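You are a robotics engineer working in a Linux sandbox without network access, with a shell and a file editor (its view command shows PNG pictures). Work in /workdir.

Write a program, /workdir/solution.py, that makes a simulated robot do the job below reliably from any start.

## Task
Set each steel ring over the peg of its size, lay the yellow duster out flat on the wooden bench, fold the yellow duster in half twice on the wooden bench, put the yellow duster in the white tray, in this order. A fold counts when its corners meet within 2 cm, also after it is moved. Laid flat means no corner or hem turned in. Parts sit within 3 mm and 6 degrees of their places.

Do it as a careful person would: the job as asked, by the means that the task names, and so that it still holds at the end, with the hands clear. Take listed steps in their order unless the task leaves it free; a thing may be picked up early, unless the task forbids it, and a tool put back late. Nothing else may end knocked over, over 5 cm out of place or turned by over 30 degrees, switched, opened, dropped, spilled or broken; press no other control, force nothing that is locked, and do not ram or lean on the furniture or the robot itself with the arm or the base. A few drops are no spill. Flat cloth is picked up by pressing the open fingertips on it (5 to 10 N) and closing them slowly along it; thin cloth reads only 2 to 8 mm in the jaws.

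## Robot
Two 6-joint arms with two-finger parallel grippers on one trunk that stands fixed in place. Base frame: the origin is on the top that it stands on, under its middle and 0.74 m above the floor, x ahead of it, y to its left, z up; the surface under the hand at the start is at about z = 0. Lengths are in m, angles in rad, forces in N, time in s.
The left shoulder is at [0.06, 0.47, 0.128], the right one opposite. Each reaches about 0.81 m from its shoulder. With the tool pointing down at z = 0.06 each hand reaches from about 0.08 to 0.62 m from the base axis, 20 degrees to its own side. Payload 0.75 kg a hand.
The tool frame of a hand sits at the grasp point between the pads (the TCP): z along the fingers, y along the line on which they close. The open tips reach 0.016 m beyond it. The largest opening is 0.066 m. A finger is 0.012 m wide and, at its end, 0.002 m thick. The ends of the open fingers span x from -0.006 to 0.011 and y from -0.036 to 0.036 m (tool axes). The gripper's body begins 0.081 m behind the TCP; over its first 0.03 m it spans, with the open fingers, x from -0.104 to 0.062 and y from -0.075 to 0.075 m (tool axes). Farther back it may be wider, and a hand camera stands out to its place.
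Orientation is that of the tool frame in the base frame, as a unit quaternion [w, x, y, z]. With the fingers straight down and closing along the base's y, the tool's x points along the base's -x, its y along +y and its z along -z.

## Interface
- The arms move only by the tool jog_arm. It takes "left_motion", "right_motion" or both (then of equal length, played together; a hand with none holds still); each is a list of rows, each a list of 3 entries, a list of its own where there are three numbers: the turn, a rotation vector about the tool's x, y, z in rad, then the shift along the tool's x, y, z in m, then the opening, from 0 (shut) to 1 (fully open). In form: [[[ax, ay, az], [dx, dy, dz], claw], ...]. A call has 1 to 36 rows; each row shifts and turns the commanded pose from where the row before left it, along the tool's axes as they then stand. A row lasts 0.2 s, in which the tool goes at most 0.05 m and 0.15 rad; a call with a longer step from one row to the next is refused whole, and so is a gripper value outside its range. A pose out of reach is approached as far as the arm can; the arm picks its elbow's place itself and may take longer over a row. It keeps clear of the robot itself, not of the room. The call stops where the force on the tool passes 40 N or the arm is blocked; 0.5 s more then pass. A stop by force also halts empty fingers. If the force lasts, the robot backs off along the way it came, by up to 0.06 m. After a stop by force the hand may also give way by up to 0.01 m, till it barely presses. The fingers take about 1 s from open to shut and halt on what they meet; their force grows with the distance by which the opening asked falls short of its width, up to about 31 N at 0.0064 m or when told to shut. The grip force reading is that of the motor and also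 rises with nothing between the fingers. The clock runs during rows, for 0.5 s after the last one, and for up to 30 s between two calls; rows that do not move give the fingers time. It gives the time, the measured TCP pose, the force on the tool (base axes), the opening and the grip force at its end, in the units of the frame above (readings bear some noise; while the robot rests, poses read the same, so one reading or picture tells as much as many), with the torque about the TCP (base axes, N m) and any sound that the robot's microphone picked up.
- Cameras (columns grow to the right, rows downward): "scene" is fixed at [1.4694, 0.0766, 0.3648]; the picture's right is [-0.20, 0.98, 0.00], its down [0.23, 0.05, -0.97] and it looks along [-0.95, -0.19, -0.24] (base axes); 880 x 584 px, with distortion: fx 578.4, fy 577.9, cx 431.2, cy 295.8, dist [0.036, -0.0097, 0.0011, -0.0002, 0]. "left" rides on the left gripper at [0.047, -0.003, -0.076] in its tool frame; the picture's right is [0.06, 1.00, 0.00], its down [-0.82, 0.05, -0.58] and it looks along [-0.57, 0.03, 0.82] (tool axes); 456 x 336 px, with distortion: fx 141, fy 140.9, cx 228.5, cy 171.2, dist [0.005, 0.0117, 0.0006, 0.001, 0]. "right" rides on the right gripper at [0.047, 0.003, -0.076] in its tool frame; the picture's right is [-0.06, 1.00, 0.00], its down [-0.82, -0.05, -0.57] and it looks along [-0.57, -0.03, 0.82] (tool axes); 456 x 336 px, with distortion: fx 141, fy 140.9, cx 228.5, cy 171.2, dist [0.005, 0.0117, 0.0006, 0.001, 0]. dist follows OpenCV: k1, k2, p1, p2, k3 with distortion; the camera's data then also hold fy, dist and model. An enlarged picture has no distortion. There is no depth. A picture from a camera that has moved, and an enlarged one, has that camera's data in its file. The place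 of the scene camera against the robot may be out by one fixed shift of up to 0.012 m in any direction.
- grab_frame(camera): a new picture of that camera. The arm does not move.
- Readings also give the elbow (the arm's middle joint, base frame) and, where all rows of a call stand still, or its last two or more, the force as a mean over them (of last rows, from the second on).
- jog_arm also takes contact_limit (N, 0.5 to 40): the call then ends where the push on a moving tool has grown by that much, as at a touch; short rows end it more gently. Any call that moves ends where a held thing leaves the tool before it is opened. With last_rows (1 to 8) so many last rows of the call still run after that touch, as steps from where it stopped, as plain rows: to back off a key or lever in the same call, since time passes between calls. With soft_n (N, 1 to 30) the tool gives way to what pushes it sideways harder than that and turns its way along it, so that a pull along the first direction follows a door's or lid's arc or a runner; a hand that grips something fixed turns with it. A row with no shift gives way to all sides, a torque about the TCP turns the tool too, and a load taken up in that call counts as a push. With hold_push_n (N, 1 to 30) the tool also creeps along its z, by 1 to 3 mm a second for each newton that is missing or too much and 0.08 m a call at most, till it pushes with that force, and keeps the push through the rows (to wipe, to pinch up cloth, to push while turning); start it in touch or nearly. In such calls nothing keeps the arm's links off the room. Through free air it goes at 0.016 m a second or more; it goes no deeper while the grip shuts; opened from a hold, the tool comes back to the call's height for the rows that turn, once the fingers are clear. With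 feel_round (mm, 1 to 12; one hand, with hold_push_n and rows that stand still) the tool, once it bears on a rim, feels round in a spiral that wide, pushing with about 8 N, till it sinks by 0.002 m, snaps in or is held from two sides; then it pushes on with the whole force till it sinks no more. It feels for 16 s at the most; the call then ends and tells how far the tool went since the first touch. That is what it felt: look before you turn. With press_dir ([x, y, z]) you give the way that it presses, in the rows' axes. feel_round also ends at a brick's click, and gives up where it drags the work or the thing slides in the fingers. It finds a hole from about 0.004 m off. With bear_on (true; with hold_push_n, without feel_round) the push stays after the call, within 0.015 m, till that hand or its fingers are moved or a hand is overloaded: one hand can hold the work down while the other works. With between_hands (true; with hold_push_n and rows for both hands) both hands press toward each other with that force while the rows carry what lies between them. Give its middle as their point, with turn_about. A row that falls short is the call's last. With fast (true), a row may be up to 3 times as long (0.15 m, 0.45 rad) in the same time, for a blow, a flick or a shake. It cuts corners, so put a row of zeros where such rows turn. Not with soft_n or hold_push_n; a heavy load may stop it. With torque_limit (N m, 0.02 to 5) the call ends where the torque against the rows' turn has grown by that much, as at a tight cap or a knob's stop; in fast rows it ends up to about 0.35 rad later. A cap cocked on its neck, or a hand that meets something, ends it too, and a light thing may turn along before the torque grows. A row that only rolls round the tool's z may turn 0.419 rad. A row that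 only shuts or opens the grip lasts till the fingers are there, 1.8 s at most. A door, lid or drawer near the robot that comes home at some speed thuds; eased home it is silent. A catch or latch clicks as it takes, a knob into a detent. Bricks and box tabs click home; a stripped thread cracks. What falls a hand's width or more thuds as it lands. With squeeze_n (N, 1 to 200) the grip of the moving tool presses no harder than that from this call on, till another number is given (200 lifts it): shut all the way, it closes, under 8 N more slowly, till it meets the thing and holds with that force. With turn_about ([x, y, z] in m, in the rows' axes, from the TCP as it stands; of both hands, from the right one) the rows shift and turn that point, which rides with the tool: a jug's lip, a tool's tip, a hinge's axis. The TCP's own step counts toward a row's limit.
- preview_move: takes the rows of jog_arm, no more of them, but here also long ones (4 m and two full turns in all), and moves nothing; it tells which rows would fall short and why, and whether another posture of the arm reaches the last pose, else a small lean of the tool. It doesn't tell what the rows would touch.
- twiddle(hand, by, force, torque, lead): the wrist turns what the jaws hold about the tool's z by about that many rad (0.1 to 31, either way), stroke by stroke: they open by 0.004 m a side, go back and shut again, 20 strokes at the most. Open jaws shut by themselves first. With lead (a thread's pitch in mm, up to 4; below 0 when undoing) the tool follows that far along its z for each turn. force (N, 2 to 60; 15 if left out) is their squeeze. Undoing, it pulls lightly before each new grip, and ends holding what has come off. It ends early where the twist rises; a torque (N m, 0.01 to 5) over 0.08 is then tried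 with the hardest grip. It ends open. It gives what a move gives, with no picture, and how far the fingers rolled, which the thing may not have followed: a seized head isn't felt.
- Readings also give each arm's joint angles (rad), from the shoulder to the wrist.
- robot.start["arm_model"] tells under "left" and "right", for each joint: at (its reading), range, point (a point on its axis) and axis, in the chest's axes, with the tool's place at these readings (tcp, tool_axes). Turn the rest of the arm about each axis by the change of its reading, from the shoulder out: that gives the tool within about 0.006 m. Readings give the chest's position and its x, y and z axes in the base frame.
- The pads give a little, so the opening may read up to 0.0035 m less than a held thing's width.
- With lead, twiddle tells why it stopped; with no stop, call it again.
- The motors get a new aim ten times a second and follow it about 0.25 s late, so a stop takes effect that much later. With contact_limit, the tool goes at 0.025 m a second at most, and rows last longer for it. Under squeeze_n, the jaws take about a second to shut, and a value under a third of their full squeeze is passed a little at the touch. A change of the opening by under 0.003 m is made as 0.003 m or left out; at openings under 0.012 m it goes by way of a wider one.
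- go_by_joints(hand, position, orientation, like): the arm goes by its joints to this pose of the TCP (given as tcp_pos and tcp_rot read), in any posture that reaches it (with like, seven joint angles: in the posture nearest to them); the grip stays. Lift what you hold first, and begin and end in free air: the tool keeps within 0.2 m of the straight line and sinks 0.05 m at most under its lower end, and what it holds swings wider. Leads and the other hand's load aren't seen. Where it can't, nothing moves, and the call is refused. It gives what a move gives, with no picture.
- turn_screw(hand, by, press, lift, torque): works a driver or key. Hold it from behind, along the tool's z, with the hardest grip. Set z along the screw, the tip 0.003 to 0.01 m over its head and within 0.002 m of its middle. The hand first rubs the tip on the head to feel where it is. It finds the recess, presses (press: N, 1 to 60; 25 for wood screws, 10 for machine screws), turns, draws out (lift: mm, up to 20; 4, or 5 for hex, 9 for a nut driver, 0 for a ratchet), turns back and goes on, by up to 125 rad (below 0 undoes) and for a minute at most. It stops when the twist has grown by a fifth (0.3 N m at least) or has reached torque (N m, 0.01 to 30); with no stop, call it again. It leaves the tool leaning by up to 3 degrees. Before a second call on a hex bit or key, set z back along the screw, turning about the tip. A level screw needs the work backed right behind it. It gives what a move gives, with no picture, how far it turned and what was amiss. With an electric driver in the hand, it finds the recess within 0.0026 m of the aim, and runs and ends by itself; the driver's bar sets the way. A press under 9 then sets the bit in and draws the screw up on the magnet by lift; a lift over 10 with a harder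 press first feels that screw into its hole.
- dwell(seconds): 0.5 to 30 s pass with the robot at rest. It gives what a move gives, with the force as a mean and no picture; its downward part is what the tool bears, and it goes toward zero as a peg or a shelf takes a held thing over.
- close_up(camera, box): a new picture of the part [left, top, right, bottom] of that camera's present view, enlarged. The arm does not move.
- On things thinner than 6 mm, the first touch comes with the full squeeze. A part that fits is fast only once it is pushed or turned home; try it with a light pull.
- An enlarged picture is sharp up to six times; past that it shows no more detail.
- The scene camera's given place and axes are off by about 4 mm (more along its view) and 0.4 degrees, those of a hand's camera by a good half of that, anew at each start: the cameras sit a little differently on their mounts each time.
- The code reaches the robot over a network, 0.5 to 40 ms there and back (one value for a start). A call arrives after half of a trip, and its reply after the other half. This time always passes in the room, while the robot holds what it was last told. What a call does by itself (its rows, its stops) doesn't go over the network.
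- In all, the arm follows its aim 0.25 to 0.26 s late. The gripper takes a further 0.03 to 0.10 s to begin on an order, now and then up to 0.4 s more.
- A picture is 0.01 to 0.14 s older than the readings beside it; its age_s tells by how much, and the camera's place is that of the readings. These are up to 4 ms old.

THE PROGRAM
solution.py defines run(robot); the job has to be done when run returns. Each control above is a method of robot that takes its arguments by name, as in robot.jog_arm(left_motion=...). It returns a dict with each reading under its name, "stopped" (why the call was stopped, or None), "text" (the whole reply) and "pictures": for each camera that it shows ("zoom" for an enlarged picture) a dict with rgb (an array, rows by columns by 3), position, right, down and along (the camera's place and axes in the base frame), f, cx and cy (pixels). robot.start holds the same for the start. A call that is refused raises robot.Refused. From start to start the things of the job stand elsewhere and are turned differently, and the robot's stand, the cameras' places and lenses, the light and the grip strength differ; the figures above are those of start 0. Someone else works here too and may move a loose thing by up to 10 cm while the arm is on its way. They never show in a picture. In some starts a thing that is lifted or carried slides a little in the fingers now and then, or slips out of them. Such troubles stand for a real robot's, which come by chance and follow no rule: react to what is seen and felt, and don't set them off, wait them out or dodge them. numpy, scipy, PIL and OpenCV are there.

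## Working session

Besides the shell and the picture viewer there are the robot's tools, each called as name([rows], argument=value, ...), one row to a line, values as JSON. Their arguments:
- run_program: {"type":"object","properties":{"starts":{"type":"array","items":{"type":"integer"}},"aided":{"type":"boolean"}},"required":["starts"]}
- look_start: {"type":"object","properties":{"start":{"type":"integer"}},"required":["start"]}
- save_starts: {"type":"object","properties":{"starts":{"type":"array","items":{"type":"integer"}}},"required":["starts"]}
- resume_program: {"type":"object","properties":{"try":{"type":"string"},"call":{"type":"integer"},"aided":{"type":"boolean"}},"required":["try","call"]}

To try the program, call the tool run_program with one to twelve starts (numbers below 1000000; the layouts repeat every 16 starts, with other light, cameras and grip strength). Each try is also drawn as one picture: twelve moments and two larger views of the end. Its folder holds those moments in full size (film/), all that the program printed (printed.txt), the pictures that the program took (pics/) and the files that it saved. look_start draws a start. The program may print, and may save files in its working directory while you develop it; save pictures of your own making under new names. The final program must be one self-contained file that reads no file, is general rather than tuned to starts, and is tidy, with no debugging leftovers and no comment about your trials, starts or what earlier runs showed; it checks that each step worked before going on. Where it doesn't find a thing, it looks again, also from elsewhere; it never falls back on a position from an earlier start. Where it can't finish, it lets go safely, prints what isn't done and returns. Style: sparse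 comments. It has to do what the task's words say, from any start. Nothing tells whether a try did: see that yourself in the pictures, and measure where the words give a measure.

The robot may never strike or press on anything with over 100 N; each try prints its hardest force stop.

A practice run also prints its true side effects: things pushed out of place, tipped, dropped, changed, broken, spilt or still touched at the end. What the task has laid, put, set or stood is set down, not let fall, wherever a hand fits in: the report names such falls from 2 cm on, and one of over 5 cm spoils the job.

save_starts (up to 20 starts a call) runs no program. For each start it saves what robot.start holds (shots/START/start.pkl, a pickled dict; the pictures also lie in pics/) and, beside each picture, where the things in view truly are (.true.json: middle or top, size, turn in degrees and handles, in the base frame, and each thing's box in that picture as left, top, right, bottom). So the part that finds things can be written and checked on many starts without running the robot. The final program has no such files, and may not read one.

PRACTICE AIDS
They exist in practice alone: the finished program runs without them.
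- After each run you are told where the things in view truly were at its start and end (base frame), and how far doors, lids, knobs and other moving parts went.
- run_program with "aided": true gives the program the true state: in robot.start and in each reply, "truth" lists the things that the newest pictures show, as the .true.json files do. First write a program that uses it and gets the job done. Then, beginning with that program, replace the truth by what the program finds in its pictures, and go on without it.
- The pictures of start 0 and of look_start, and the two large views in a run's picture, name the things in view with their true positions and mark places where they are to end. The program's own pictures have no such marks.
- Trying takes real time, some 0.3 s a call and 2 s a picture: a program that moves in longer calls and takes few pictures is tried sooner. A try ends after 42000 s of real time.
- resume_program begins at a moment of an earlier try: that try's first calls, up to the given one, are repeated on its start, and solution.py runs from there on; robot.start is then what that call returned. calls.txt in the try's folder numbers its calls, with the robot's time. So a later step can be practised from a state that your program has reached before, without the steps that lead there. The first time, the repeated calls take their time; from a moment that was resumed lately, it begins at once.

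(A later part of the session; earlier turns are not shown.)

```bash
cd /workdir; grep -nE "^(GRASP|TROUBLE|HELD|PLACED|OVER|SEATED|MARKS)|stopped|blocked" runs/029_start152/log.txt | cut -c1-230 | head -70; cat src/rings.py
```

```text
12:MARKS stand [ 0.4078 -0.3069  0.043   0.0896] {24: [-15.0, -16.0, 1.0], 16: [-15.0, 7.0, -1.0], 12: [-35.0, 4.0, 2.0]}
32:MARKS stand [ 0.4101 -0.2944  0.043   0.0222] {24: [-4.0, 3.0, 2.0], 16: [-4.0, 9.0, -0.0], 12: [-11.0, 8.0, 2.0], 20: [-3.0, 6.0, -1.0]}
48:MARKS stand [ 0.4094 -0.2932  0.043   0.0099] {24: [-3.0, 5.0, 1.0], 16: [-3.0, 9.0, 0.0], 12: [-8.0, 7.0, 2.0], 20: [-3.0, 7.0, -1.0], 30: [-4.0, 5.0, 2.0], 8: [-2.0, 10.0, -2.0]}
66:MARKS stand [ 0.4093 -0.2937  0.043   0.0102] {24: [-3.0, 5.0, 1.0], 16: [-4.0, 8.0, 0.0], 12: [-8.0, 7.0, 2.0], 20: [-3.0, 6.0, -0.0], 30: [-5.0, 5.0, 1.0], 8: [-3.0, 10.0, -1.0]}
84:MARKS stand [ 0.4096 -0.2984  0.043   0.0043] {24: [-1.0, 4.0, 17.0], 16: [-3.0, 3.0, 1.0], 12: [-5.0, 1.0, 2.0], 20: [-2.0, 2.0, 1.0], 30: [-3.0, -1.0, 5.0], 8: [-2.0, 3.0, -1.0]}
100:MARKS stand [ 0.4114 -0.2953  0.043   0.0047] {24: [1.0, 10.0, 14.0], 16: [-1.0, 6.0, 1.0], 12: [-3.0, 5.0, 2.0], 20: [-1.0, 5.0, 1.0], 30: [-2.0, 4.0, 3.0], 8: [-0.0, 7.0, -0.0]}
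107:GRASP right 20 [ 0.3338 -0.1547  0.0294] tilt 3 swing 0 tool 0 err [-104.2  -19.7   12.4] 0
115:TROUBLE the 20 mm ring was not gripped well
120:GRASP right 20 [ 0.3334 -0.1555  0.0297] tilt 3 swing -50 tool 3 err [-104.6  -20.5   12.7] 0
128:TROUBLE the 20 mm ring was not gripped well
134:GRASP right 30 [ 0.3951 -0.0322  0.0071] tilt 0 swing 0 tool 0 err [-0.9  3.8  0.1] 0
147:HELD 30 score 0.8 was [ 1.4 -3.4 11. ] 0.0 seen [ 1.2  0.  11.1] 0.1 lean [0.4 1.7] relerr [-0.5 -0.6 -0.2] ringz -0.2 tilt 1
154:OVER 30 [ 1.  1. 11.] 1
164:PLACED 30 score 0.93 off [0.2 0.7] z 39.5 tilt 0.2 true [  1.   1. -10.] 0
170:GRASP right 16 [ 0.5772 -0.1783  0.0171] tilt 0 swing 0 tool 2 err [0.2 5.7 0.1] 0
183:HELD 16 score 0.82 was [ 3.1  0.1 11. ] 3.5 seen [ 2.1 -0.2 11.3] 2.9 lean [ 2.1 -3.2] relerr [-1.3  1.  -0.8] ringz -0.8 tilt 4
190:OVER 16 [ 1.7  0.  11. ] 0
201:HELD 16 score 0.81 was [ 2.1 -0.2 11.3] 3.1 seen [ 1.9 -0.1 11.3] 2.7 lean [ 2.4 -3.7] relerr [-2.3  0.3 -0.7] ringz -0.7 tilt 4
205:OVER 16 [ 0.7  0.  11. ] 0
215:PLACED 16 score 0.92 off [-1.4 -0.1] z 40.0 tilt 0.6 true [  0.7   0.  -10. ] 0
220:GRASP right 20 [ 0.3343 -0.1554  0.0288] tilt 3 swing 50 tool -1 err [-103.7  -20.4   11.8] 0
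228:TROUBLE the 20 mm ring was not gripped well
234:GRASP right 8 [ 0.6899 -0.1671  0.017 ] tilt 0 swing 0 tool 30 err [ 0.9  6.9 -0. ] 0
253:HELD 8 score 0.8 was [ 4.3 -0.9 14.8] 30.5 seen [ 3.5 -0.2 15.3] 30.4 lean [-0.  3.] relerr [-1.9 -0.1 -0.7] ringz -0.7 tilt 3
257:OVER 8 [ 1.7 -1.  11. ] 0
280:TROUBLE the 8 mm peg is not where it was
296:MARKS stand [ 0.4284 -0.2936  0.0431  0.0263] {12: [-2.0, 6.0, 1.0], 8: [0.0, 3.0, 0.0], 24: [1.0, 4.0, 1.0], 20: [167.0, -149.0, -16.0]}
304:GRASP right 24 [ 0.3376 -0.1519  0.007 ] tilt 0 swing -20 tool 0 err [0.6 4.1 0. ] 0
315:HELD 24 score 0.78 was [-1.5 -0.9 12.2] -0.3 seen [-1.5 -0.  12.8] -1.1 lean [0.9 0.2] relerr [-0.4  1.5 -0.7] ringz -0.7 tilt 1
322:OVER 24 [ 0.9 -2.  11. ] 0
332:PLACED 24 score 0.95 off [1.1 1. ] z 40.8 tilt 1.3 true [ 0.9 -1.  -8. ] 1
338:GRASP right 8 [ 0.2592 -0.0399  0.0071] tilt 0 swing 0 tool 21 err [-0.8  3.1  0.1] 0
351:HELD 8 score 0.88 was [ 2.7 -5.9 11.7] 20.6 seen [ 3.   0.1 11.6] 20.4 lean [ 3.3 -7.7] relerr [-4.1 -3.1 -1.3] ringz -1.3 tilt 8
355:OVER 8 [ 3.7  3.  13. ] 1
366:HELD 8 score 0.89 was [ 3.   0.1 11.6] 20.4 seen [ 3.1 -0.1 10.8] 21.0 lean [ 2.7 -5.7] relerr [-4.4 -3.2 -2. ] ringz -2.0 tilt 6
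376:OVER 8 [-0.3  2.  11. ] 0
386:PLACED 8 score 0.91 off [-0.3 -0.1] z 44.6 tilt 1.4 true [ 0.7  3.  -4. ] 1
392:GRASP right 12 [0.6167 0.0023 0.007 ] tilt 0 swing 0 tool 39 err [-2.3  5.3 -0. ] 0
415:GRASP right 12 [ 0.2596 -0.0392  0.007 ] tilt 0 swing 0 tool 11 err [-0.4  2.8  0. ] 0
427:HELD 12 score 0.78 was [ 1.  -2.2 12.2] 11.3 seen [ 0.9 -0.3 13.5] 10.0 lean [ 3.1 -9.1] relerr [-1.9 -2.3 -1.9] ringz -1.9 tilt 9
437:OVER 12 [ 1.2  4.  12. ] 1
452:HELD 12 score 0.84 was [ 0.9 -0.3 13.5] 10.4 seen [ 3.8 -0.3 10.9] 15.7 lean [ 1.2 -4.1] relerr [-2.1 -3.3 -1.1] ringz -1.1 tilt 5
462:OVER 12 [ 1.2  3.  10. ] 1
473:HELD 12 score 0.85 was [ 3.8 -0.3 10.9] 15.7 seen [ 3.6 -0.6 10.9] 15.4 lean [ 1.2 -3.6] relerr [-2.2 -2.8 -0.7] ringz -0.7 tilt 4
480:OVER 12 [ 3.2  4.  14. ] 1
502:GRASP right 12 [ 0.2602 -0.0413  0.007 ] tilt 0 swing 0 tool 11 err [0.2 2.7 0. ] 0
514:HELD 12 score 0.8 was [-0.5 -0.5 11.4] 11.2 seen [-0.4 -0.5 12.2] 10.7 lean [ 2.9 -8.1] relerr [-2.1 -3.8 -1.2] ringz -1.2 tilt 8
524:OVER 12 [ 2.2  5.  17. ] 0
537:HELD 12 score 0.8 was [-0.4 -0.5 12.2] 10.8 seen [-0.4 -0.6 12. ] 11.1 lean [ 2.4 -6.6] relerr [-2.3 -3.3 -0.9] ringz -0.9 tilt 7
541:OVER 12 [ 0.2  3.  12. ] 1
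552:HELD 12 score 0.81 was [-0.4 -0.6 12. ] 11.1 seen [-0.3 -0.8 12. ] 11.2 lean [ 2.6 -7.2] relerr [-2.5 -3.4 -1.3] ringz -1.3 tilt 8
559:OVER 12 [ 5.2  4.  12. ] 0
578:GRASP right 12 [ 0.2593 -0.04    0.007 ] tilt 0 swing 0 tool 11 err [0.3 3.  0. ] 0
590:HELD 12 score 0.81 was [-1.2  2.1 10.4] 11.4 seen [-1.  -0.7 11.2] 11.1 lean [ 2.8 -8.1] relerr [-1.5 -2.9 -1.6] ringz -1.6 tilt 8
594:OVER 12 [ 1.2  4.  11. ] 1
603:HELD 12 score 0.81 was [-1.  -0.7 11.2] 11.2 seen [-0.8 -0.8 11. ] 11.5 lean [ 2.8 -7. ] relerr [-2.3 -3.3 -0.7] ringz -0.7 tilt 8
613:OVER 12 [ 3.2  3.  18. ] 1
624:HELD 12 score 0.82 was [-0.8 -0.8 11. ] 11.4 seen [-1.  -0.8 11.1] 11.1 lean [ 2.5 -7.2] relerr [-2.2 -3.  -0.6] ringz -0.6 tilt 8
628:OVER 12 [ 4.2  5.  12. ] 0
650:GRASP right 12 [ 0.2599 -0.0402  0.007 ] tilt 0 swing 0 tool 11 err [-0.1  2.8  0. ] 0
662:HELD 12 score 0.78 was [ 0.9 -1.5 11.2] 11.3 seen [ 0.8 -0.8 12. ] 10.2 lean [ 2.9 -8.8] relerr [-2.2 -2.8 -1.6] ringz -1.6 tilt 8
672:OVER 12 [ 2.2  3.  15. ] 0
683:HELD 12 score 0.77 was [ 0.8 -0.8 12. ] 10.5 seen [ 1.  -0.8 11.9] 10.7 lean [ 3.1 -8.3] relerr [-2.5 -3.3 -1.7] ringz -1.7 tilt 8
693:OVER 12 [ 1.2  3.  11. ] 1
703:PLACED 12 score 0.93 off [0.3 0.8] z 44.5 tilt 1.0 true [ 1.2  3.  -5. ] 1
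707:TROUBLE the 20 mm ring is not where it was
717:MARKS stand [ 0.429  -0.2943  0.0433  0.0313] {}
731:MARKS stand [ 0.429  -0.2943  0.0433  0.0314] {20: [0.0, 4.0, -1.0]}
739:GRASP right 20 [ 0.4379 -0.1307  0.017 ] tilt 0 swing -80 tool 0 err [-0.1  4.3 -0. ] 0
749:TROUBLE the 20 mm ring was not gripped well


GRASP = np.array([0.0, 0.0, 0.010])
RED = -0.22
TURNED = 2.45
SEARCH = (("right", (0.53, -0.26), 1.3), ("right", (0.3, -0.15), 0.3), ("right", (0.57, -0.17), None),
          ("right", (0.4, -0.03), None), ("left", (0.52, -0.1), -1.4), ("left", (0.3, 0.0), -0.6),
          ("left", (0.62, 0.04), None), ("right", (0.69, -0.13), TURNED), ("right", (0.71, -0.25), TURNED),
          ("right", (0.68, -0.03), TURNED), ("right", (0.2, -0.1), None), ("right", (0.55, -0.42), -0.9),
          ("left", (0.4, 0.22), None))


class Held:
    """A ring in the jaws: its middle in tool axes, and the tool's tilt that makes it level."""

    def __init__(self, hand, ring):
        pose = hand.now
        rot = axes_of(pose)
        axis = ring.axis @ rot
        self.bore = ring.bore
        self.middle = (ring.middle - pose[:3]) @ rot
        self.tilt = np.arctan2(-axis[0], -axis[2])


class Rings:
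    """Finds the rings and sets each over its peg."""

    def __init__(self, body):
        self.body = body
        self.survey = Survey(body.hands)
        self.stand = None
        self.loose = {}
        self.seated = set()
        self.axes = dict.fromkeys(BORES, UP)
        self.unseen = dict.fromkeys(BORES, 0)
        self.tried = {bore: [] for bore in BORES}

    def missing(self):
        return [bore for bore in BORES if bore not in self.seated]

    def run(self):
        for count in range(32):
            if not self.missing():
                return
            if DEV['t'] > DEV.get('simlimit', 1e9): return  # dev
            try:
                if self.stand is None or not self.loose:
                    self.search(*((1, 0.012) if count else (6, 0.05)))
                self.fetch(min(self.loose, key=self.effort))
            except Trouble as trouble:
                pass  # PRINT
                log('TROUBLE', trouble)  # dev

    def effort(self, bore):
        return norm(self.loose[bore].place[:3] - self.body.right.shoulder) + 0.1 * len(self.tried[bore])

    @contextmanager
    def watching(self, hand, point, distance, yaw=None):
        """Holds the camera over a point. Turned round, the hand sees a far one from above, between its fingers."""
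        body, bearing = self.body, hand.bearing(point)
        if yaw != TURNED:
            body.alone(hand, hand.pose(point, yaw, spot=eye(distance, 0.24 - distance / 4)), 0.8 * distance - 0.05, grip=JAW, hold=1)
            yield
            return
        way = [hand.pose(at(hand.shoulder + 0.46 * level(bearing), 0.2), bearing + swing) for swing in (0.0, TURNED)]
        point = at(hand.shoulder + limited(at(point - hand.shoulder, 0.0), 0.715), point[2])
        pose = hand.pose(point, bearing + TURNED, spot=eye(0.25, 0.9), spare=0.02, give=BOTH)
        body.alone(hand, way[0], 0.2, grip=JAW)
        body.move({hand: [way[1], pose]}, hold=2)
        try:
            yield
        finally:
            body.move({hand: way[::-1]})

    def search(self, least, slack):
        """Looks over the bench until the stand and a ring are known."""
        looks = list(SEARCH)
        for count, (side, place, yaw) in enumerate(looks):
            if count >= least + len(looks) - len(SEARCH) and self.stand and self.loose:
                return
            hand, centre = getattr(self.body, side), at(place, 0.0)
            with suppress(Trouble):
                with self.watching(hand, centre, 0.35, yaw):
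                    DEV['tag'] = 'survey'  # dev
                    view = self.body.picture(hand, centre, 1.4)
                    for top in self.spots(view, centre, 0.3, 0.34 if least > 1 else 0.24)[:8]:
                        DEV['tag'] = 'spot'  # dev
                        close = self.body.picture(hand, top, min(6.0, 24 * norm(top - view.pos)))
                        self.note(close, fit_ring(close, top, 0.005 if least > 1 else 0.009, self.missing()), slack)
                self.survey.solve()
                view.locate()
                pegs = self.see_stand(view, centre, slack)
                self.survey.solve()
                if pegs and self.stand is None and len(looks) < len(SEARCH) + 3:
                    looks.insert(count + 1, ("right", np.mean(pegs, 0), 1.3))
            dev_marks(self)  # dev
        if self.stand is None or not self.loose:
            raise Trouble("the stand or the rings are not to be seen")

    def spots(self, view, centre, half, least=0.3):
        """Tops of what may be rings, apart from those that are done."""
        tops = []
        for top in spot_rings(view, centre, half, least):
            raised = view.ground(view.project(top), SEAT + THICK)
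            pegs = [bore for bore in BORES if self.stand and norm(raised - peg_top(self.stand.place, bore)) < 0.016]
            if not self.seated.intersection(pegs) and view.clear(top + 0.011 * ROUND).all():
                tops.append(raised if pegs else top)
        return tops

    def see_stand(self, view, centre, slack):
        """Keeps a sighting of the row of pegs if it is plain which is which; gives the tops that showed."""
        fits = {bore: fit_peg(view, top, bore, 0.004) for bore, top in spot_pegs(view, centre, 0.3).items()}
        tops = {bore: top for bore, (top, score) in fits.items() if score > 0.5}
        log('   pegs', {b: round(float(s), 2) for b, (t, s) in fits.items()})  # dev
        if len(tops) >= 4:
            first, last = max(tops), min(tops)
            yaw = heading(tops[last] - tops[first])
            place = np.r_[tops[first] - PEG_PLACE[first] * level(yaw), yaw]
            off = np.inf if self.stand is None else norm((place - self.stand.place)[:2])
            whole = len(tops) >= 5 and (first, last) == (BORES[0], BORES[-1])
            if whole and off > 1.5 * slack:
                self.stand = Mark(place, PEG_TOP, 0.0003)
            if whole or off < min(0.025, 1.5 * slack):
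                for bore, top in tops.items():
                    self.survey.add(view, self.stand, top, PEG_PLACE[bore])
        return list(tops.values())

    def note(self, view, ring, slack):
        """Keeps a sighting of a ring; False if it is a poor one or the ring is on its peg."""
        log('   ring', ring.bore, ring.top, round(np.degrees(ring.tilt)), round(ring.score, 2))  # dev
        if ring.score < 0.62 or view.clear(ring.top + ROUND * OUTER[ring.bore] / 2).mean() < 0.9:
            return False
        if self.stand and self.sits(view, ring):
            self.seated.add(ring.bore)
            self.loose.pop(ring.bore, None)
            return False
        mark = self.loose.get(ring.bore)
        if mark is None or norm(mark.place[:3] - ring.top) > slack:
            rivals = [bore for bore, other in self.loose.items() if norm(other.place[:3] - ring.top) < 0.025]
            if (mark or rivals) and norm(ring.top - view.pos) > 0.42:
                return False
            self.loose = {bore: other for bore, other in self.loose.items() if bore not in rivals}
            mark = self.loose[ring.bore] = Mark(np.r_[ring.top, 0.0], THICK + BOARD / 2 if ring.top[2] < 0.036 else ring.top[2], 0.006)
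        self.survey.add(view, mark, ring.top, ranged=True)
        self.axes[ring.bore] = ring.axis
        return True

    def sits(self, view, ring, peg=None, leeway=0.004):
        peg = peg_top(self.stand.place, ring.bore) if peg is None else peg
        off = norm((view.ground(view.project(ring.top), SEAT + THICK) - peg)[:2])
        return off < leeway and ring.tilt < 0.15 and ring.top[2] < SEAT + THICK + 0.011

    def fetch(self, bore):
        body, top = self.body, self.loose[bore].place[:3]

        def lean(hand):
            try:
                return hand.pose(top, spot=GRASP, spare=0.003)[4]
            except Trouble:
                return np.pi

        hand = body.right if lean(body.right) <= max(0.7, lean(body.left)) else body.left
        view, ring = self.inspect(hand, bore)
        held = self.grasp(hand, view, ring)
        try:
            if hand is body.right and self.seat(hand, held):
                return
        except Trouble:
            self.stage(hand, held)
            raise
        self.stage(hand, held)

    def inspect(self, hand, bore):
        """A last close look at a ring, which follows it if it has been moved."""
        mark = self.loose.pop(bore)
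        top = mark.place[:3]
        for _ in range(3):
            lean = self.axes[bore] @ level(hand.bearing(top))
            averted = lean > (0.15 if self.tried[bore] else 0.3)
            turned = norm((top - hand.shoulder)[:2]) > (0.64 if lean < 0.5 else 0.4) and averted != self.unseen[bore] % 2
            with self.watching(hand, top, 0.17, TURNED if turned else None):
                DEV['tag'] = f'ring{bore}'  # dev
                view = self.body.picture(hand, top, 5.0 if turned else 3.0)
                ring = fit_ring(view, top, 0.009, self.missing())
                found = ring.score > 0.62 and abs(ring.top[2] - top[2]) < 0.012
                wide = None if found else self.body.picture(hand, top, 1.2)
            if found:
                if ring.bore == bore:
                    self.loose[bore] = mark
                if not self.note(view, ring, 0.007):
                    raise Trouble("that ring needs no moving")
                mark = self.loose.pop(ring.bore)
                self.survey.solve()
                rest = THICK + self.ground_under(view, ring, mark.place[2])
                rests = ring.tilt < 0.1 and abs(mark.place[2] - rest) < 0.011
                if rests:
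                    mark.height, mark.leeway = rest, 0.0005
                    self.survey.solve()
                view.locate()
                return view, Ring(mark.place[:3], ring.lean * (not rests), ring.bore, ring.score)
            spots = [spot for spot in self.spots(wide, top, 0.15)
                     if all(norm(spot - other.place[:3]) > 0.025 for other in self.loose.values())]
            if not spots:
                break
            top = min(spots, key=lambda spot: norm(spot - top))
        self.unseen[bore] += 1
        raise Trouble(f"the {bore} mm ring is not where it was")

    @staticmethod
    def ground_under(view, ring, z):
        """Height of what a level ring lies on, told by the colour round it."""
        around = ring.top - THICK * UP + ROUND * (OUTER[ring.bore] / 2 + 0.008)
        red = (yellowness(view.sample(view.logs, view.project(around))) < RED).mean()
        return BOARD * (red > 0.55 or (red > 0.15 and z > THICK + BOARD / 2))

    def clutter(self, view, centre, half, boards):
        """Places round a point, and which of them something stands on."""
        places, logs, valid = view.plan(centre, half)
        hue = yellowness(logs)
        taken = valid & ((hue > 0.35) | (boards & (hue < RED)))
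        for bore, mark in self.loose.items():
            taken |= norm((places - mark.place[:3])[..., :2]) < OUTER[bore] / 2 + 0.003
        if self.stand and centre[2] < SEAT:
            along = (places - self.stand.place[:3]) @ turn(self.stand.place[3] * UP)
            taken |= (abs(along[..., 0] - 0.12) < 0.162) & (abs(along[..., 1]) < 0.035 - 0.05 * along[..., 0])
        return places, taken

    def grasp(self, hand, view, ring):
        body = self.body
        radius = OUTER[ring.bore] / 2
        opening = min(JAW, 2 * radius + 0.02)
        places, taken = self.clutter(view, at(ring.middle, max(0.0, ring.middle[2] - THICK / 2)), 0.06, ring.middle[2] < 0.013)
        wanted = body.right.pose(peg_top(self.stand.place, ring.bore) + 0.03 * UP, spot=GRASP)[4]
        choices = []
        for swing in np.radians(np.arange(-90, 91, 10)):
            yaw = hand.bearing(ring.middle) + swing
            ahead, aside = ring.axis @ level(yaw), ring.axis @ level(yaw + np.pi / 2)
            tilt = np.clip(wanted - np.arcsin(ahead), -0.45, 0.6)
            try:
                pose = hand.pose(ring.middle + (0.002 + 0.003 * ring.tilt) * UP, yaw, tilt, GRASP, 0.006)
            except Trouble:
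                continue
            local = abs((places - ring.middle) @ turn(yaw * UP))
            fingers = (local[..., 0] < 0.011) & (local[..., 1] > radius) & (local[..., 1] < opening / 2 + 0.007)
            cost = 6 * taken[fingers].mean() + 0.25 * swing ** 2 + 3 * abs(aside) + 3 * abs(pose[4] - tilt)
            cost += sum(np.cos(yaw - tried) ** 6 for tried in self.tried[ring.bore][-3:])
            choices.append((cost + 20 * max(0.0, abs(pose[4]) - 0.85), pose))
        if not choices:
            raise Trouble(f"the {ring.bore} mm ring is out of reach")
        pose = min(choices, key=lambda choice: choice[0])[1]
        dev_grasp(hand, ring, pose)  # dev
        body.ease({hand: moved(pose, (0.016 + radius * np.sin(ring.tilt) / 2) * UP)}, 0.0025, grip=opening)
        for push in range(3):
            if hand.now[2] < pose[2] + 0.002 or (push and hand.force[2] > 9):
                break
            body.shift(hand, (pose[2] - hand.now[2]) * UP, speed=0.06)
        if hand.now[2] < pose[2] + 0.006 + 0.008 * ring.tilt:
            body.move({hand: hand.aim}, grip=0.0)
            if -0.004 < hand.width - 2 * radius < 0.0013:
                held = Held(hand, ring)
                body.rise(hand, hand.now[2] + 0.02)
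                return held
            body.move({hand: hand.aim}, grip=opening)
        body.rise(hand, pose[2] + 0.035)
        self.tried[ring.bore].append(pose[3])
        self.loose[ring.bore] = Mark(np.r_[ring.top, 0.0], ring.top[2], 0.006)
        raise Trouble(f"the {ring.bore} mm ring was not gripped well")

    @staticmethod
    def check_grip(hand, held):
        if hand.width < OUTER[held.bore] - 0.008:
            raise Trouble(f"the {held.bore} mm ring slipped out")

    def stage(self, hand, held):
        """Sets a held ring down on free bench, where the right hand can take it squarely."""
        body, centre = self.body, np.array([0.26, -0.04, 0.0])
        if hand.width < 0.015:
            return
        tilt = np.clip(held.tilt, -0.4, 0.85)
        body.alone(hand, hand.pose(at(centre, 0.05) + 0.07 * level(hand.bearing(centre)), tilt=tilt, spot=held.middle), 0.1)
        self.check_grip(hand, held)
        DEV['tag'] = 'stage'  # dev
        view = body.picture(hand, centre, 1.0)
        places, taken = self.clutter(view, centre, 0.12, True)
        for top in spot_rings(view, centre, 0.14):
            taken |= norm(places - top) < 0.03
        room = np.minimum(cv2.distanceTransform((~taken).astype(np.uint8), cv2.DIST_L2, 5) * GRID, 0.06)
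        spot = places[np.unravel_index((room - 0.3 * norm(places - centre)).argmax(), room.shape)]
        lowest = THICK / 2 + OUTER[held.bore] / 2 * abs(np.sin(tilt - held.tilt))
        pose = hand.pose(at(spot, lowest + 0.008), tilt=tilt, spot=held.middle, spare=0.003)
        body.move({hand: moved(pose, 0.05 * UP)})
        body.ease({hand: pose}, 0.006)
        body.shift(hand, -0.007 * UP)
        body.move({hand: hand.aim}, grip=OUTER[held.bore] + 0.016)
        body.rise(hand, hand.now[2] + 0.03)
        self.loose[held.bore] = Mark(np.r_[at(spot, THICK), 0.0], THICK, 0.006)

    def sight(self, hand, held):
        """Measures the peg and the held ring in one picture."""
        top = peg_top(self.stand.place, held.bore)
        self.body.travel({hand: hand.pose(top, tilt=held.tilt, spot=eye(0.14, -0.02))}, 0.1, hold=1)
        self.check_grip(hand, held)
        rot = axes_of(hand.now)
        guess = hand.now[:3] + rot @ held.middle + THICK / 2 * UP
        DEV['tag'] = f'peg{held.bore}'  # dev
        view = self.body.picture(hand, 0.35 * top + 0.65 * guess, 2.2)
        peg, score = fit_peg(view, top, held.bore, 0.008)
        log('   peg', (peg - top) * 1000, round(score, 2))  # dev
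        if score < 0.45:
            self.stand, stand = None, self.stand
            self.see_stand(self.body.picture(hand, top, 1.0), top, 0.0)
            raise Trouble(f"the {held.bore} mm peg is not where it was")
        if norm(peg - top) > 0.004:
            self.stand = Mark(self.stand.place + np.r_[peg - top, 0.0], PEG_TOP, 0.0003)
        self.survey.add(view, self.stand, peg, PEG_PLACE[held.bore])
        self.survey.solve()
        pixel = view.project(peg)
        view.locate()
        ring = fit_ring(view, guess, 0.009, [held.bore], 0.004, known=True)
        peg = view.ground(pixel, PEG_TOP)
        dev_held(hand, held, ring, peg)  # dev
        if ring.score < 0.3:
            raise Trouble(f"the {held.bore} mm ring is not to be seen in the jaws")
        return peg, Held(hand, ring)

    def seat(self, hand, held):
        """Brings a held ring down over its peg. False if it has to be gripped anew."""
        body, drift = self.body, np.zeros(3)
        for dither in (0.0, -0.0012, 0.0012):
            top = peg_top(self.stand.place, held.bore)
            if not -0.3 < held.tilt < 0.6 or hand.pose(top + 0.025 * UP, None, held.tilt, held.middle, 0.003)[4] > held.tilt + 0.05:
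                return False
            peg, seen = self.sight(hand, held)
            held.middle = seen.middle
            held.tilt += (seen.tilt - held.tilt) * (1.0 if abs(seen.tilt - held.tilt) > 0.05 else 0.7)
            over = peg + (THICK / 2 + 0.004) * UP + dither * level(hand.bearing(peg))
            goal = hand.pose(over - drift, None, held.tilt, held.middle, 0.003)
            if goal[4] > held.tilt + 0.05 or held.tilt > 0.7:
                return False
            body.ease({hand: goal}, 0.0009)
            self.check_grip(hand, held)
            dev_over(self, hand, held, peg)  # dev
            width = hand.width
            for step in (0.008, 0.006, 0.005, 0.004, 0.004):
                body.shift(hand, -step * UP)
                sunk, astray = goal[2] - hand.now[2], at(hand.now - goal, 0.0)
                log('   sunk', (hand.now - goal) * 1000)  # dev
                if sunk < 0.005 and norm(astray - drift) > 0.003:
                    drift = 0.6 * astray
                    break
                if sunk > 0.0155 or hand.force[2] > 11:
                    break
            if sunk > (0.0132 if hand.width > width - 0.0015 else 0.015):
                body.move({hand: hand.aim}, grip=OUTER[held.bore] + 0.012)
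                self.confirm(hand, held.bore, peg)
                return True
            body.rise(hand, goal[2] + 0.012)
        return False

    def confirm(self, hand, bore, peg):
        top = at(peg, SEAT + THICK)
        self.body.move({hand: [moved(hand.aim, 0.045 * UP), hand.pose(top, tilt=0.2, spot=eye(0.16, 0.25))]}, hold=1)
        DEV['tag'] = f'placed{bore}'  # dev
        view = self.body.picture(hand, top, 3.0)
        ring = fit_ring(view, top, 0.012, [bore], known=True)
        dev_placed(view, ring, peg)  # dev
        if ring.score > 0.35 and self.sits(view, ring, peg):
            self.seated.add(bore)
        else:
            self.loose[bore] = Mark(np.r_[ring.top, 0.0], ring.top[2], 0.006)
```

```bash
cd /workdir; sed -n '84,128p;257,296p' runs/029_start152/log.txt | cut -c1-200; python3 exp/util.py 5 360 '^(ring20|ring24|peg8|ring8|placed8|placed16)' runs/029_start152
```

```text
MARKS stand [ 0.4096 -0.2984  0.043   0.0043] {24: [-1.0, 4.0, 17.0], 16: [-3.0, 3.0, 1.0], 12: [-5.0, 1.0, 2.0], 20: [-2.0, 2.0, 1.0], 30: [-3.0, -1.0, 5.0], 8: [-2.0, 3.0, -1.0]}
   errors left [ 5.7  3.3  3.   3.  11.4  5.6  0.   2.1 -1.3  0.2 -0.3  0.1  0.6  0.1  0. ]
   errors right [ -5.5  -3.7  -1.3  42.3 -10.6  82.   -0.   -2.1   1.   -1.6   1.    1.8   1.2  -0.2  -0.5]
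  [93s t=23.6 #34] L [0.268, 0.022, 0.267, -0.6, 0.12, -0.0] e [1.3, -0.4, -0.8][-6, -5, 11] F [-3.8, 10.8, -6.6] w 65.9
  pic 28 left survey
  pic 29 left spot
   ring 20 [ 0.4266 -0.1336  0.0178] 2 0.93
  pic 30 left spot
   ring 30 [ 0.3849 -0.0343  0.0069] 2 0.89
  pic 31 left spot
   ring 16 [ 0.5659 -0.1842  0.0123] 3 0.93
  pic 32 left spot
   ring 8 [0.475  0.1373 0.0149] 28 0.47
   survey misses [0.3986 1.5579] 32
   pegs {}
   survey misses [0.3988 1.5593] 32
MARKS stand [ 0.4114 -0.2953  0.043   0.0047] {24: [1.0, 10.0, 14.0], 16: [-1.0, 6.0, 1.0], 12: [-3.0, 5.0, 2.0], 20: [-1.0, 5.0, 1.0], 30: [-2.0, 4.0, 3.0], 8: [-0.0, 7.0, -0.0]}
   errors left [-0.7  0.9  0.5 37.1 17.2 -1.4 -0.7  0.2 -0.1  3.4 -2.7  0.3 -0.  -1.2 -0.6]
   errors right [ -4.   -3.4  -1.5  42.  -13.4  83.1   0.7  -0.2   1.   -1.3   0.4   1.8   1.1  -0.1  -0.5]
  [110s t=27.9 #40] L [0.3, 0.33, 0.23, -0.528, -0.0, -0.0] e [0.3, -2.3, 1.2][0, -4, -2] F [4.2, -3.2, 2.8] w 65.9 R [0.347, -0.136, 0.118, 0.861, -0.0, 0.0] e [-1.5, -1.7, 1.1][-9, -6, 8] F [-5.9, -
  pic 33 right ring24
   ring 20 [ 0.3335 -0.1544  0.0364] 3 0.92
   survey misses [0.3988 1.5593] 33
GRASP right 20 [ 0.3338 -0.1547  0.0294] tilt 3 swing 0 tool 0 err [-104.2  -19.7   12.4] 0
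  [116s t=29.4 #42] R [0.332, -0.153, 0.062, 0.852, 0.02, 0.007] e [2.9, 1.9, 7.7][2, 14, -2] F [1.8, 1.0, 2.4] w 61.9
  [118s t=30.3 #43] R [0.331, -0.157, 0.05, 0.854, -0.006, 0.002] e [1.7, 3.5, 6.3][0, 19, 3] F [0.7, 1.0, 2.9] w 61.9
   ease [-1.1795  1.5933 -1.4708 -2.4342  5.6376  4.5987]
  [120s t=31.2 #44] R [0.331, -0.157, 0.035, 0.854, -0.006, 0.002] e [1.2, 2.6, 5.6][1, 16, 3] F [1.3, 1.3, 3.2] w 61.9
  [123s t=32.7 #45] R [0.331, -0.157, 0.035, 0.854, -0.006, 0.002] e [-0.0, 1.2, 3.3][1, 7, 3] F [1.5, 1.1, 1.7] w 0.0
  [126s t=34.2 #46] R [0.331, -0.157, 0.035, 0.854, -0.006, 0.002] e [-0.2, 1.4, 3.1][-1, 7, 5] F [0.0, 0.3, 2.2] w 62.4
  [129s t=35.4 #47] R [0.331, -0.157, 0.088, 0.854, -0.006, 0.002] e [-3.3, -2.9, -8.3][1, -17, 4] F [-0.4, -0.6, -3.9] w 62.4
TROUBLE the 20 mm ring was not gripped well
  [132s t=36.8 #48] R [0.342, -0.144, 0.127, 0.857, -0.0, 0.0] e [-2.9, -2.5, -4.4][-3, -10, 3] F [-2.8, -5.2, -3.2] w 65.9
  pic 34 right ring20
   ring 20 [ 0.333  -0.1554  0.0367] 3 0.93
   survey misses [0.394  1.5599] 34
GRASP right 20 [ 0.3334 -0.1555  0.0297] tilt 3 swing -50 tool 3 err [-104.6  -20.5   12.7] 0
  [139s t=39.7 #50] R [0.333, -0.155, 0.062, -0.013, 0.065, 0.005] e [3.2, 1.2, 5.7][-8, 8, 17] F [1.3, 0.7, 3.1] w 61.9
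  [142s t=40.4 #51] R [0.33, -0.157, 0.053, -0.009, 0.044, -0.017] e [3.1, 0.9, 4.5][-8, 7, 13] F [-0.5, -0.5, 1.8] w 61.9
   ease [-0.1628 -0.2518 -1.2358  0.1846 -1.7606 -3.5641]
  [143s t=41.3 #52] R [0.33, -0.157, 0.037, -0.009, 0.044, -0.017] e [3.4, 1.6, 5.8][-8, 5, 14] F [2.2, 0.8, 3.6] w 61.9
  [146s t=42.9 #53] R [0.33, -0.157, 0.037, -0.009, 0.044, -0.017] e [1.3, 0.4, 3.4][-6, 1, 6] F [-2.2, -2.1, 1.4] w 0.0
  [149s t=44.4 #54] R [0.33, -0.157, 0.037, -0.009, 0.044, -0.017] e [0.9, 0.4, 2.7][-4, 0, 8] F [-2.0, -1.1, 0.6] w 62.4
  [151s t=45.5 #55] R [0.33, -0.157, 0.089, -0.009, 0.044, -0.017] e [-1.3, -3.0, -8.7][-4, -15, -15] F [0.2, -0.2, -3.9] w 62.4
TROUBLE the 20 mm ring was not gripped well
OVER 8 [ 1.7 -1.  11. ] 0
  [456s t=126.8 #131] R [0.66, -0.294, 0.057, 0.29, 0.531, -0.014] e [1.3, -0.7, 5.4][-13, 3, 17] F [1.7, 0.0, 4.9] w 25.2
   sunk [ 0.3767  0.0842 -6.8361 -5.9082  2.5874  2.9031]
  [463s t=127.5 #132] R [0.66, -0.294, 0.051, 0.29, 0.531, -0.014] e [1.8, -0.5, 10.9][-14, 7, 19] F [-1.3, -0.7, 10.0] w 25.2
   sunk [ 0.8914  0.3308 -7.3079 -6.1768  7.165   4.4651]
  [467s t=128.2 #133] R [0.66, -0.294, 0.046, 0.29, 0.531, -0.014] e [2.9, -0.2, 14.9][-13, 19, 17] F [0.0, -0.4, 12.6] w 25.2
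   sunk [ 1.9995  0.6064 -8.2825 -5.8982 19.1718  2.8809]
  [473s t=129.1 #134] R [0.66, -0.294, 0.081, 0.29, 0.531, -0.014] e [-0.0, -2.2, -18.1][-9, -20, 11] F [9.4, 0.7, -6.2] w 25.2
  [478s t=130.1 #135] R [0.66, -0.294, 0.114, 0.29, 0.53, -0.014] e [-4.0, -3.0, -26.3][-10, -46, 13] F [2.6, 1.1, -6.6] w 25.2
  [485s t=131.4 #136] R [0.676, -0.291, 0.123, 0.283, 0.531, 0.0] e [-6.0, 0.9, -11.7][-10, -28, 13] F [-16.1, -4.6, -5.2] w 25.2
  pic 45 right peg8
   peg [-1.7863  4.3388  0.    ] 0.08
  pic 46 right peg8
   pegs {}
  [502s t=134.9 #139] R [0.287, 0.019, 0.065, 1.136, 0.531, 0.0] e [-0.8, 0.2, 9.2][2, 0, -1] F [0.9, 0.5, 1.5] w 25.2
  pic 47 right stage
  [508s t=135.9 #141] R [0.258, -0.044, 0.08, 1.136, 0.531, 0.0] e [1.2, 1.5, -3.3][7, -14, -6] F [3.6, 7.0, -2.0] w 25.2
  [513s t=137.0 #142] R [0.257, -0.044, 0.035, 1.144, 0.542, -0.005] e [3.6, 0.7, 6.4][-5, 5, -2] F [1.4, 1.4, 2.5] w 25.2
  [516s t=137.9 #143] R [0.254, -0.045, 0.024, 1.14, 0.526, 0.002] e [3.2, 1.1, 6.0][4, 12, -10] F [0.9, 0.9, 1.9] w 25.2
   ease [-0.3319  0.4336 -0.3428  8.1699  6.96   -7.9452]
  [519s t=138.7 #144] R [0.254, -0.045, 0.017, 1.14, 0.526, 0.002] e [3.1, 0.8, 5.7][3, 9, -11] F [0.9, 1.0, 2.7] w 25.2
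  [521s t=139.6 #145] R [0.254, -0.045, 0.017, 1.14, 0.526, 0.002] e [2.7, 1.1, 5.6][-6, 12, -3] F [0.3, 0.6, 2.1] w 43.3
  [524s t=140.7 #146] R [0.254, -0.045, 0.062, 1.14, 0.526, 0.002] e [-0.6, -4.3, -9.2][-6, -21, 1] F [-0.2, 0.0, -4.1] w 43.3
TROUBLE the 8 mm peg is not where it was
  [533s t=144.2 #147] R [0.523, -0.287, 0.269, 1.3, 0.08, 0.0] e [-3.4, -1.5, -2.1][-3, 8, 11] F [-13.5, -4.5, -7.3] w 65.9
  pic 48 right survey
  pic 49 right spot
   ring 24 [ 0.3368 -0.151   0.0128] 1 0.9
  pic 50 right spot
   ring 12 [ 0.4276 -0.2948  0.0423] 1 0.48
  pic 51 right spot
   ring 12 [0.6163 0.001  0.0166] 1 0.85
  pic 52 right spot
   ring 20 [ 0.6084 -0.282  -0.0032] 0 0.94
  pic 53 right spot
   ring 24 [ 0.3873 -0.3006  0.0309] 39 0.24
   survey misses [0.4009 1.758 ] 45
   pegs {30: 0.82, 24: 0.8, 20: 0.7, 16: 0.8, 12: 0.75, 8: 0.69}
   survey misses [0.4565 1.806 ] 51
MARKS stand [ 0.4284 -0.2936  0.0431  0.0263] {12: [-2.0, 6.0, 1.0], 8: [0.0, 3.0, 0.0], 24: [1.0, 4.0, 1.0], 20: [167.0, -149.0, -16.0]}
```

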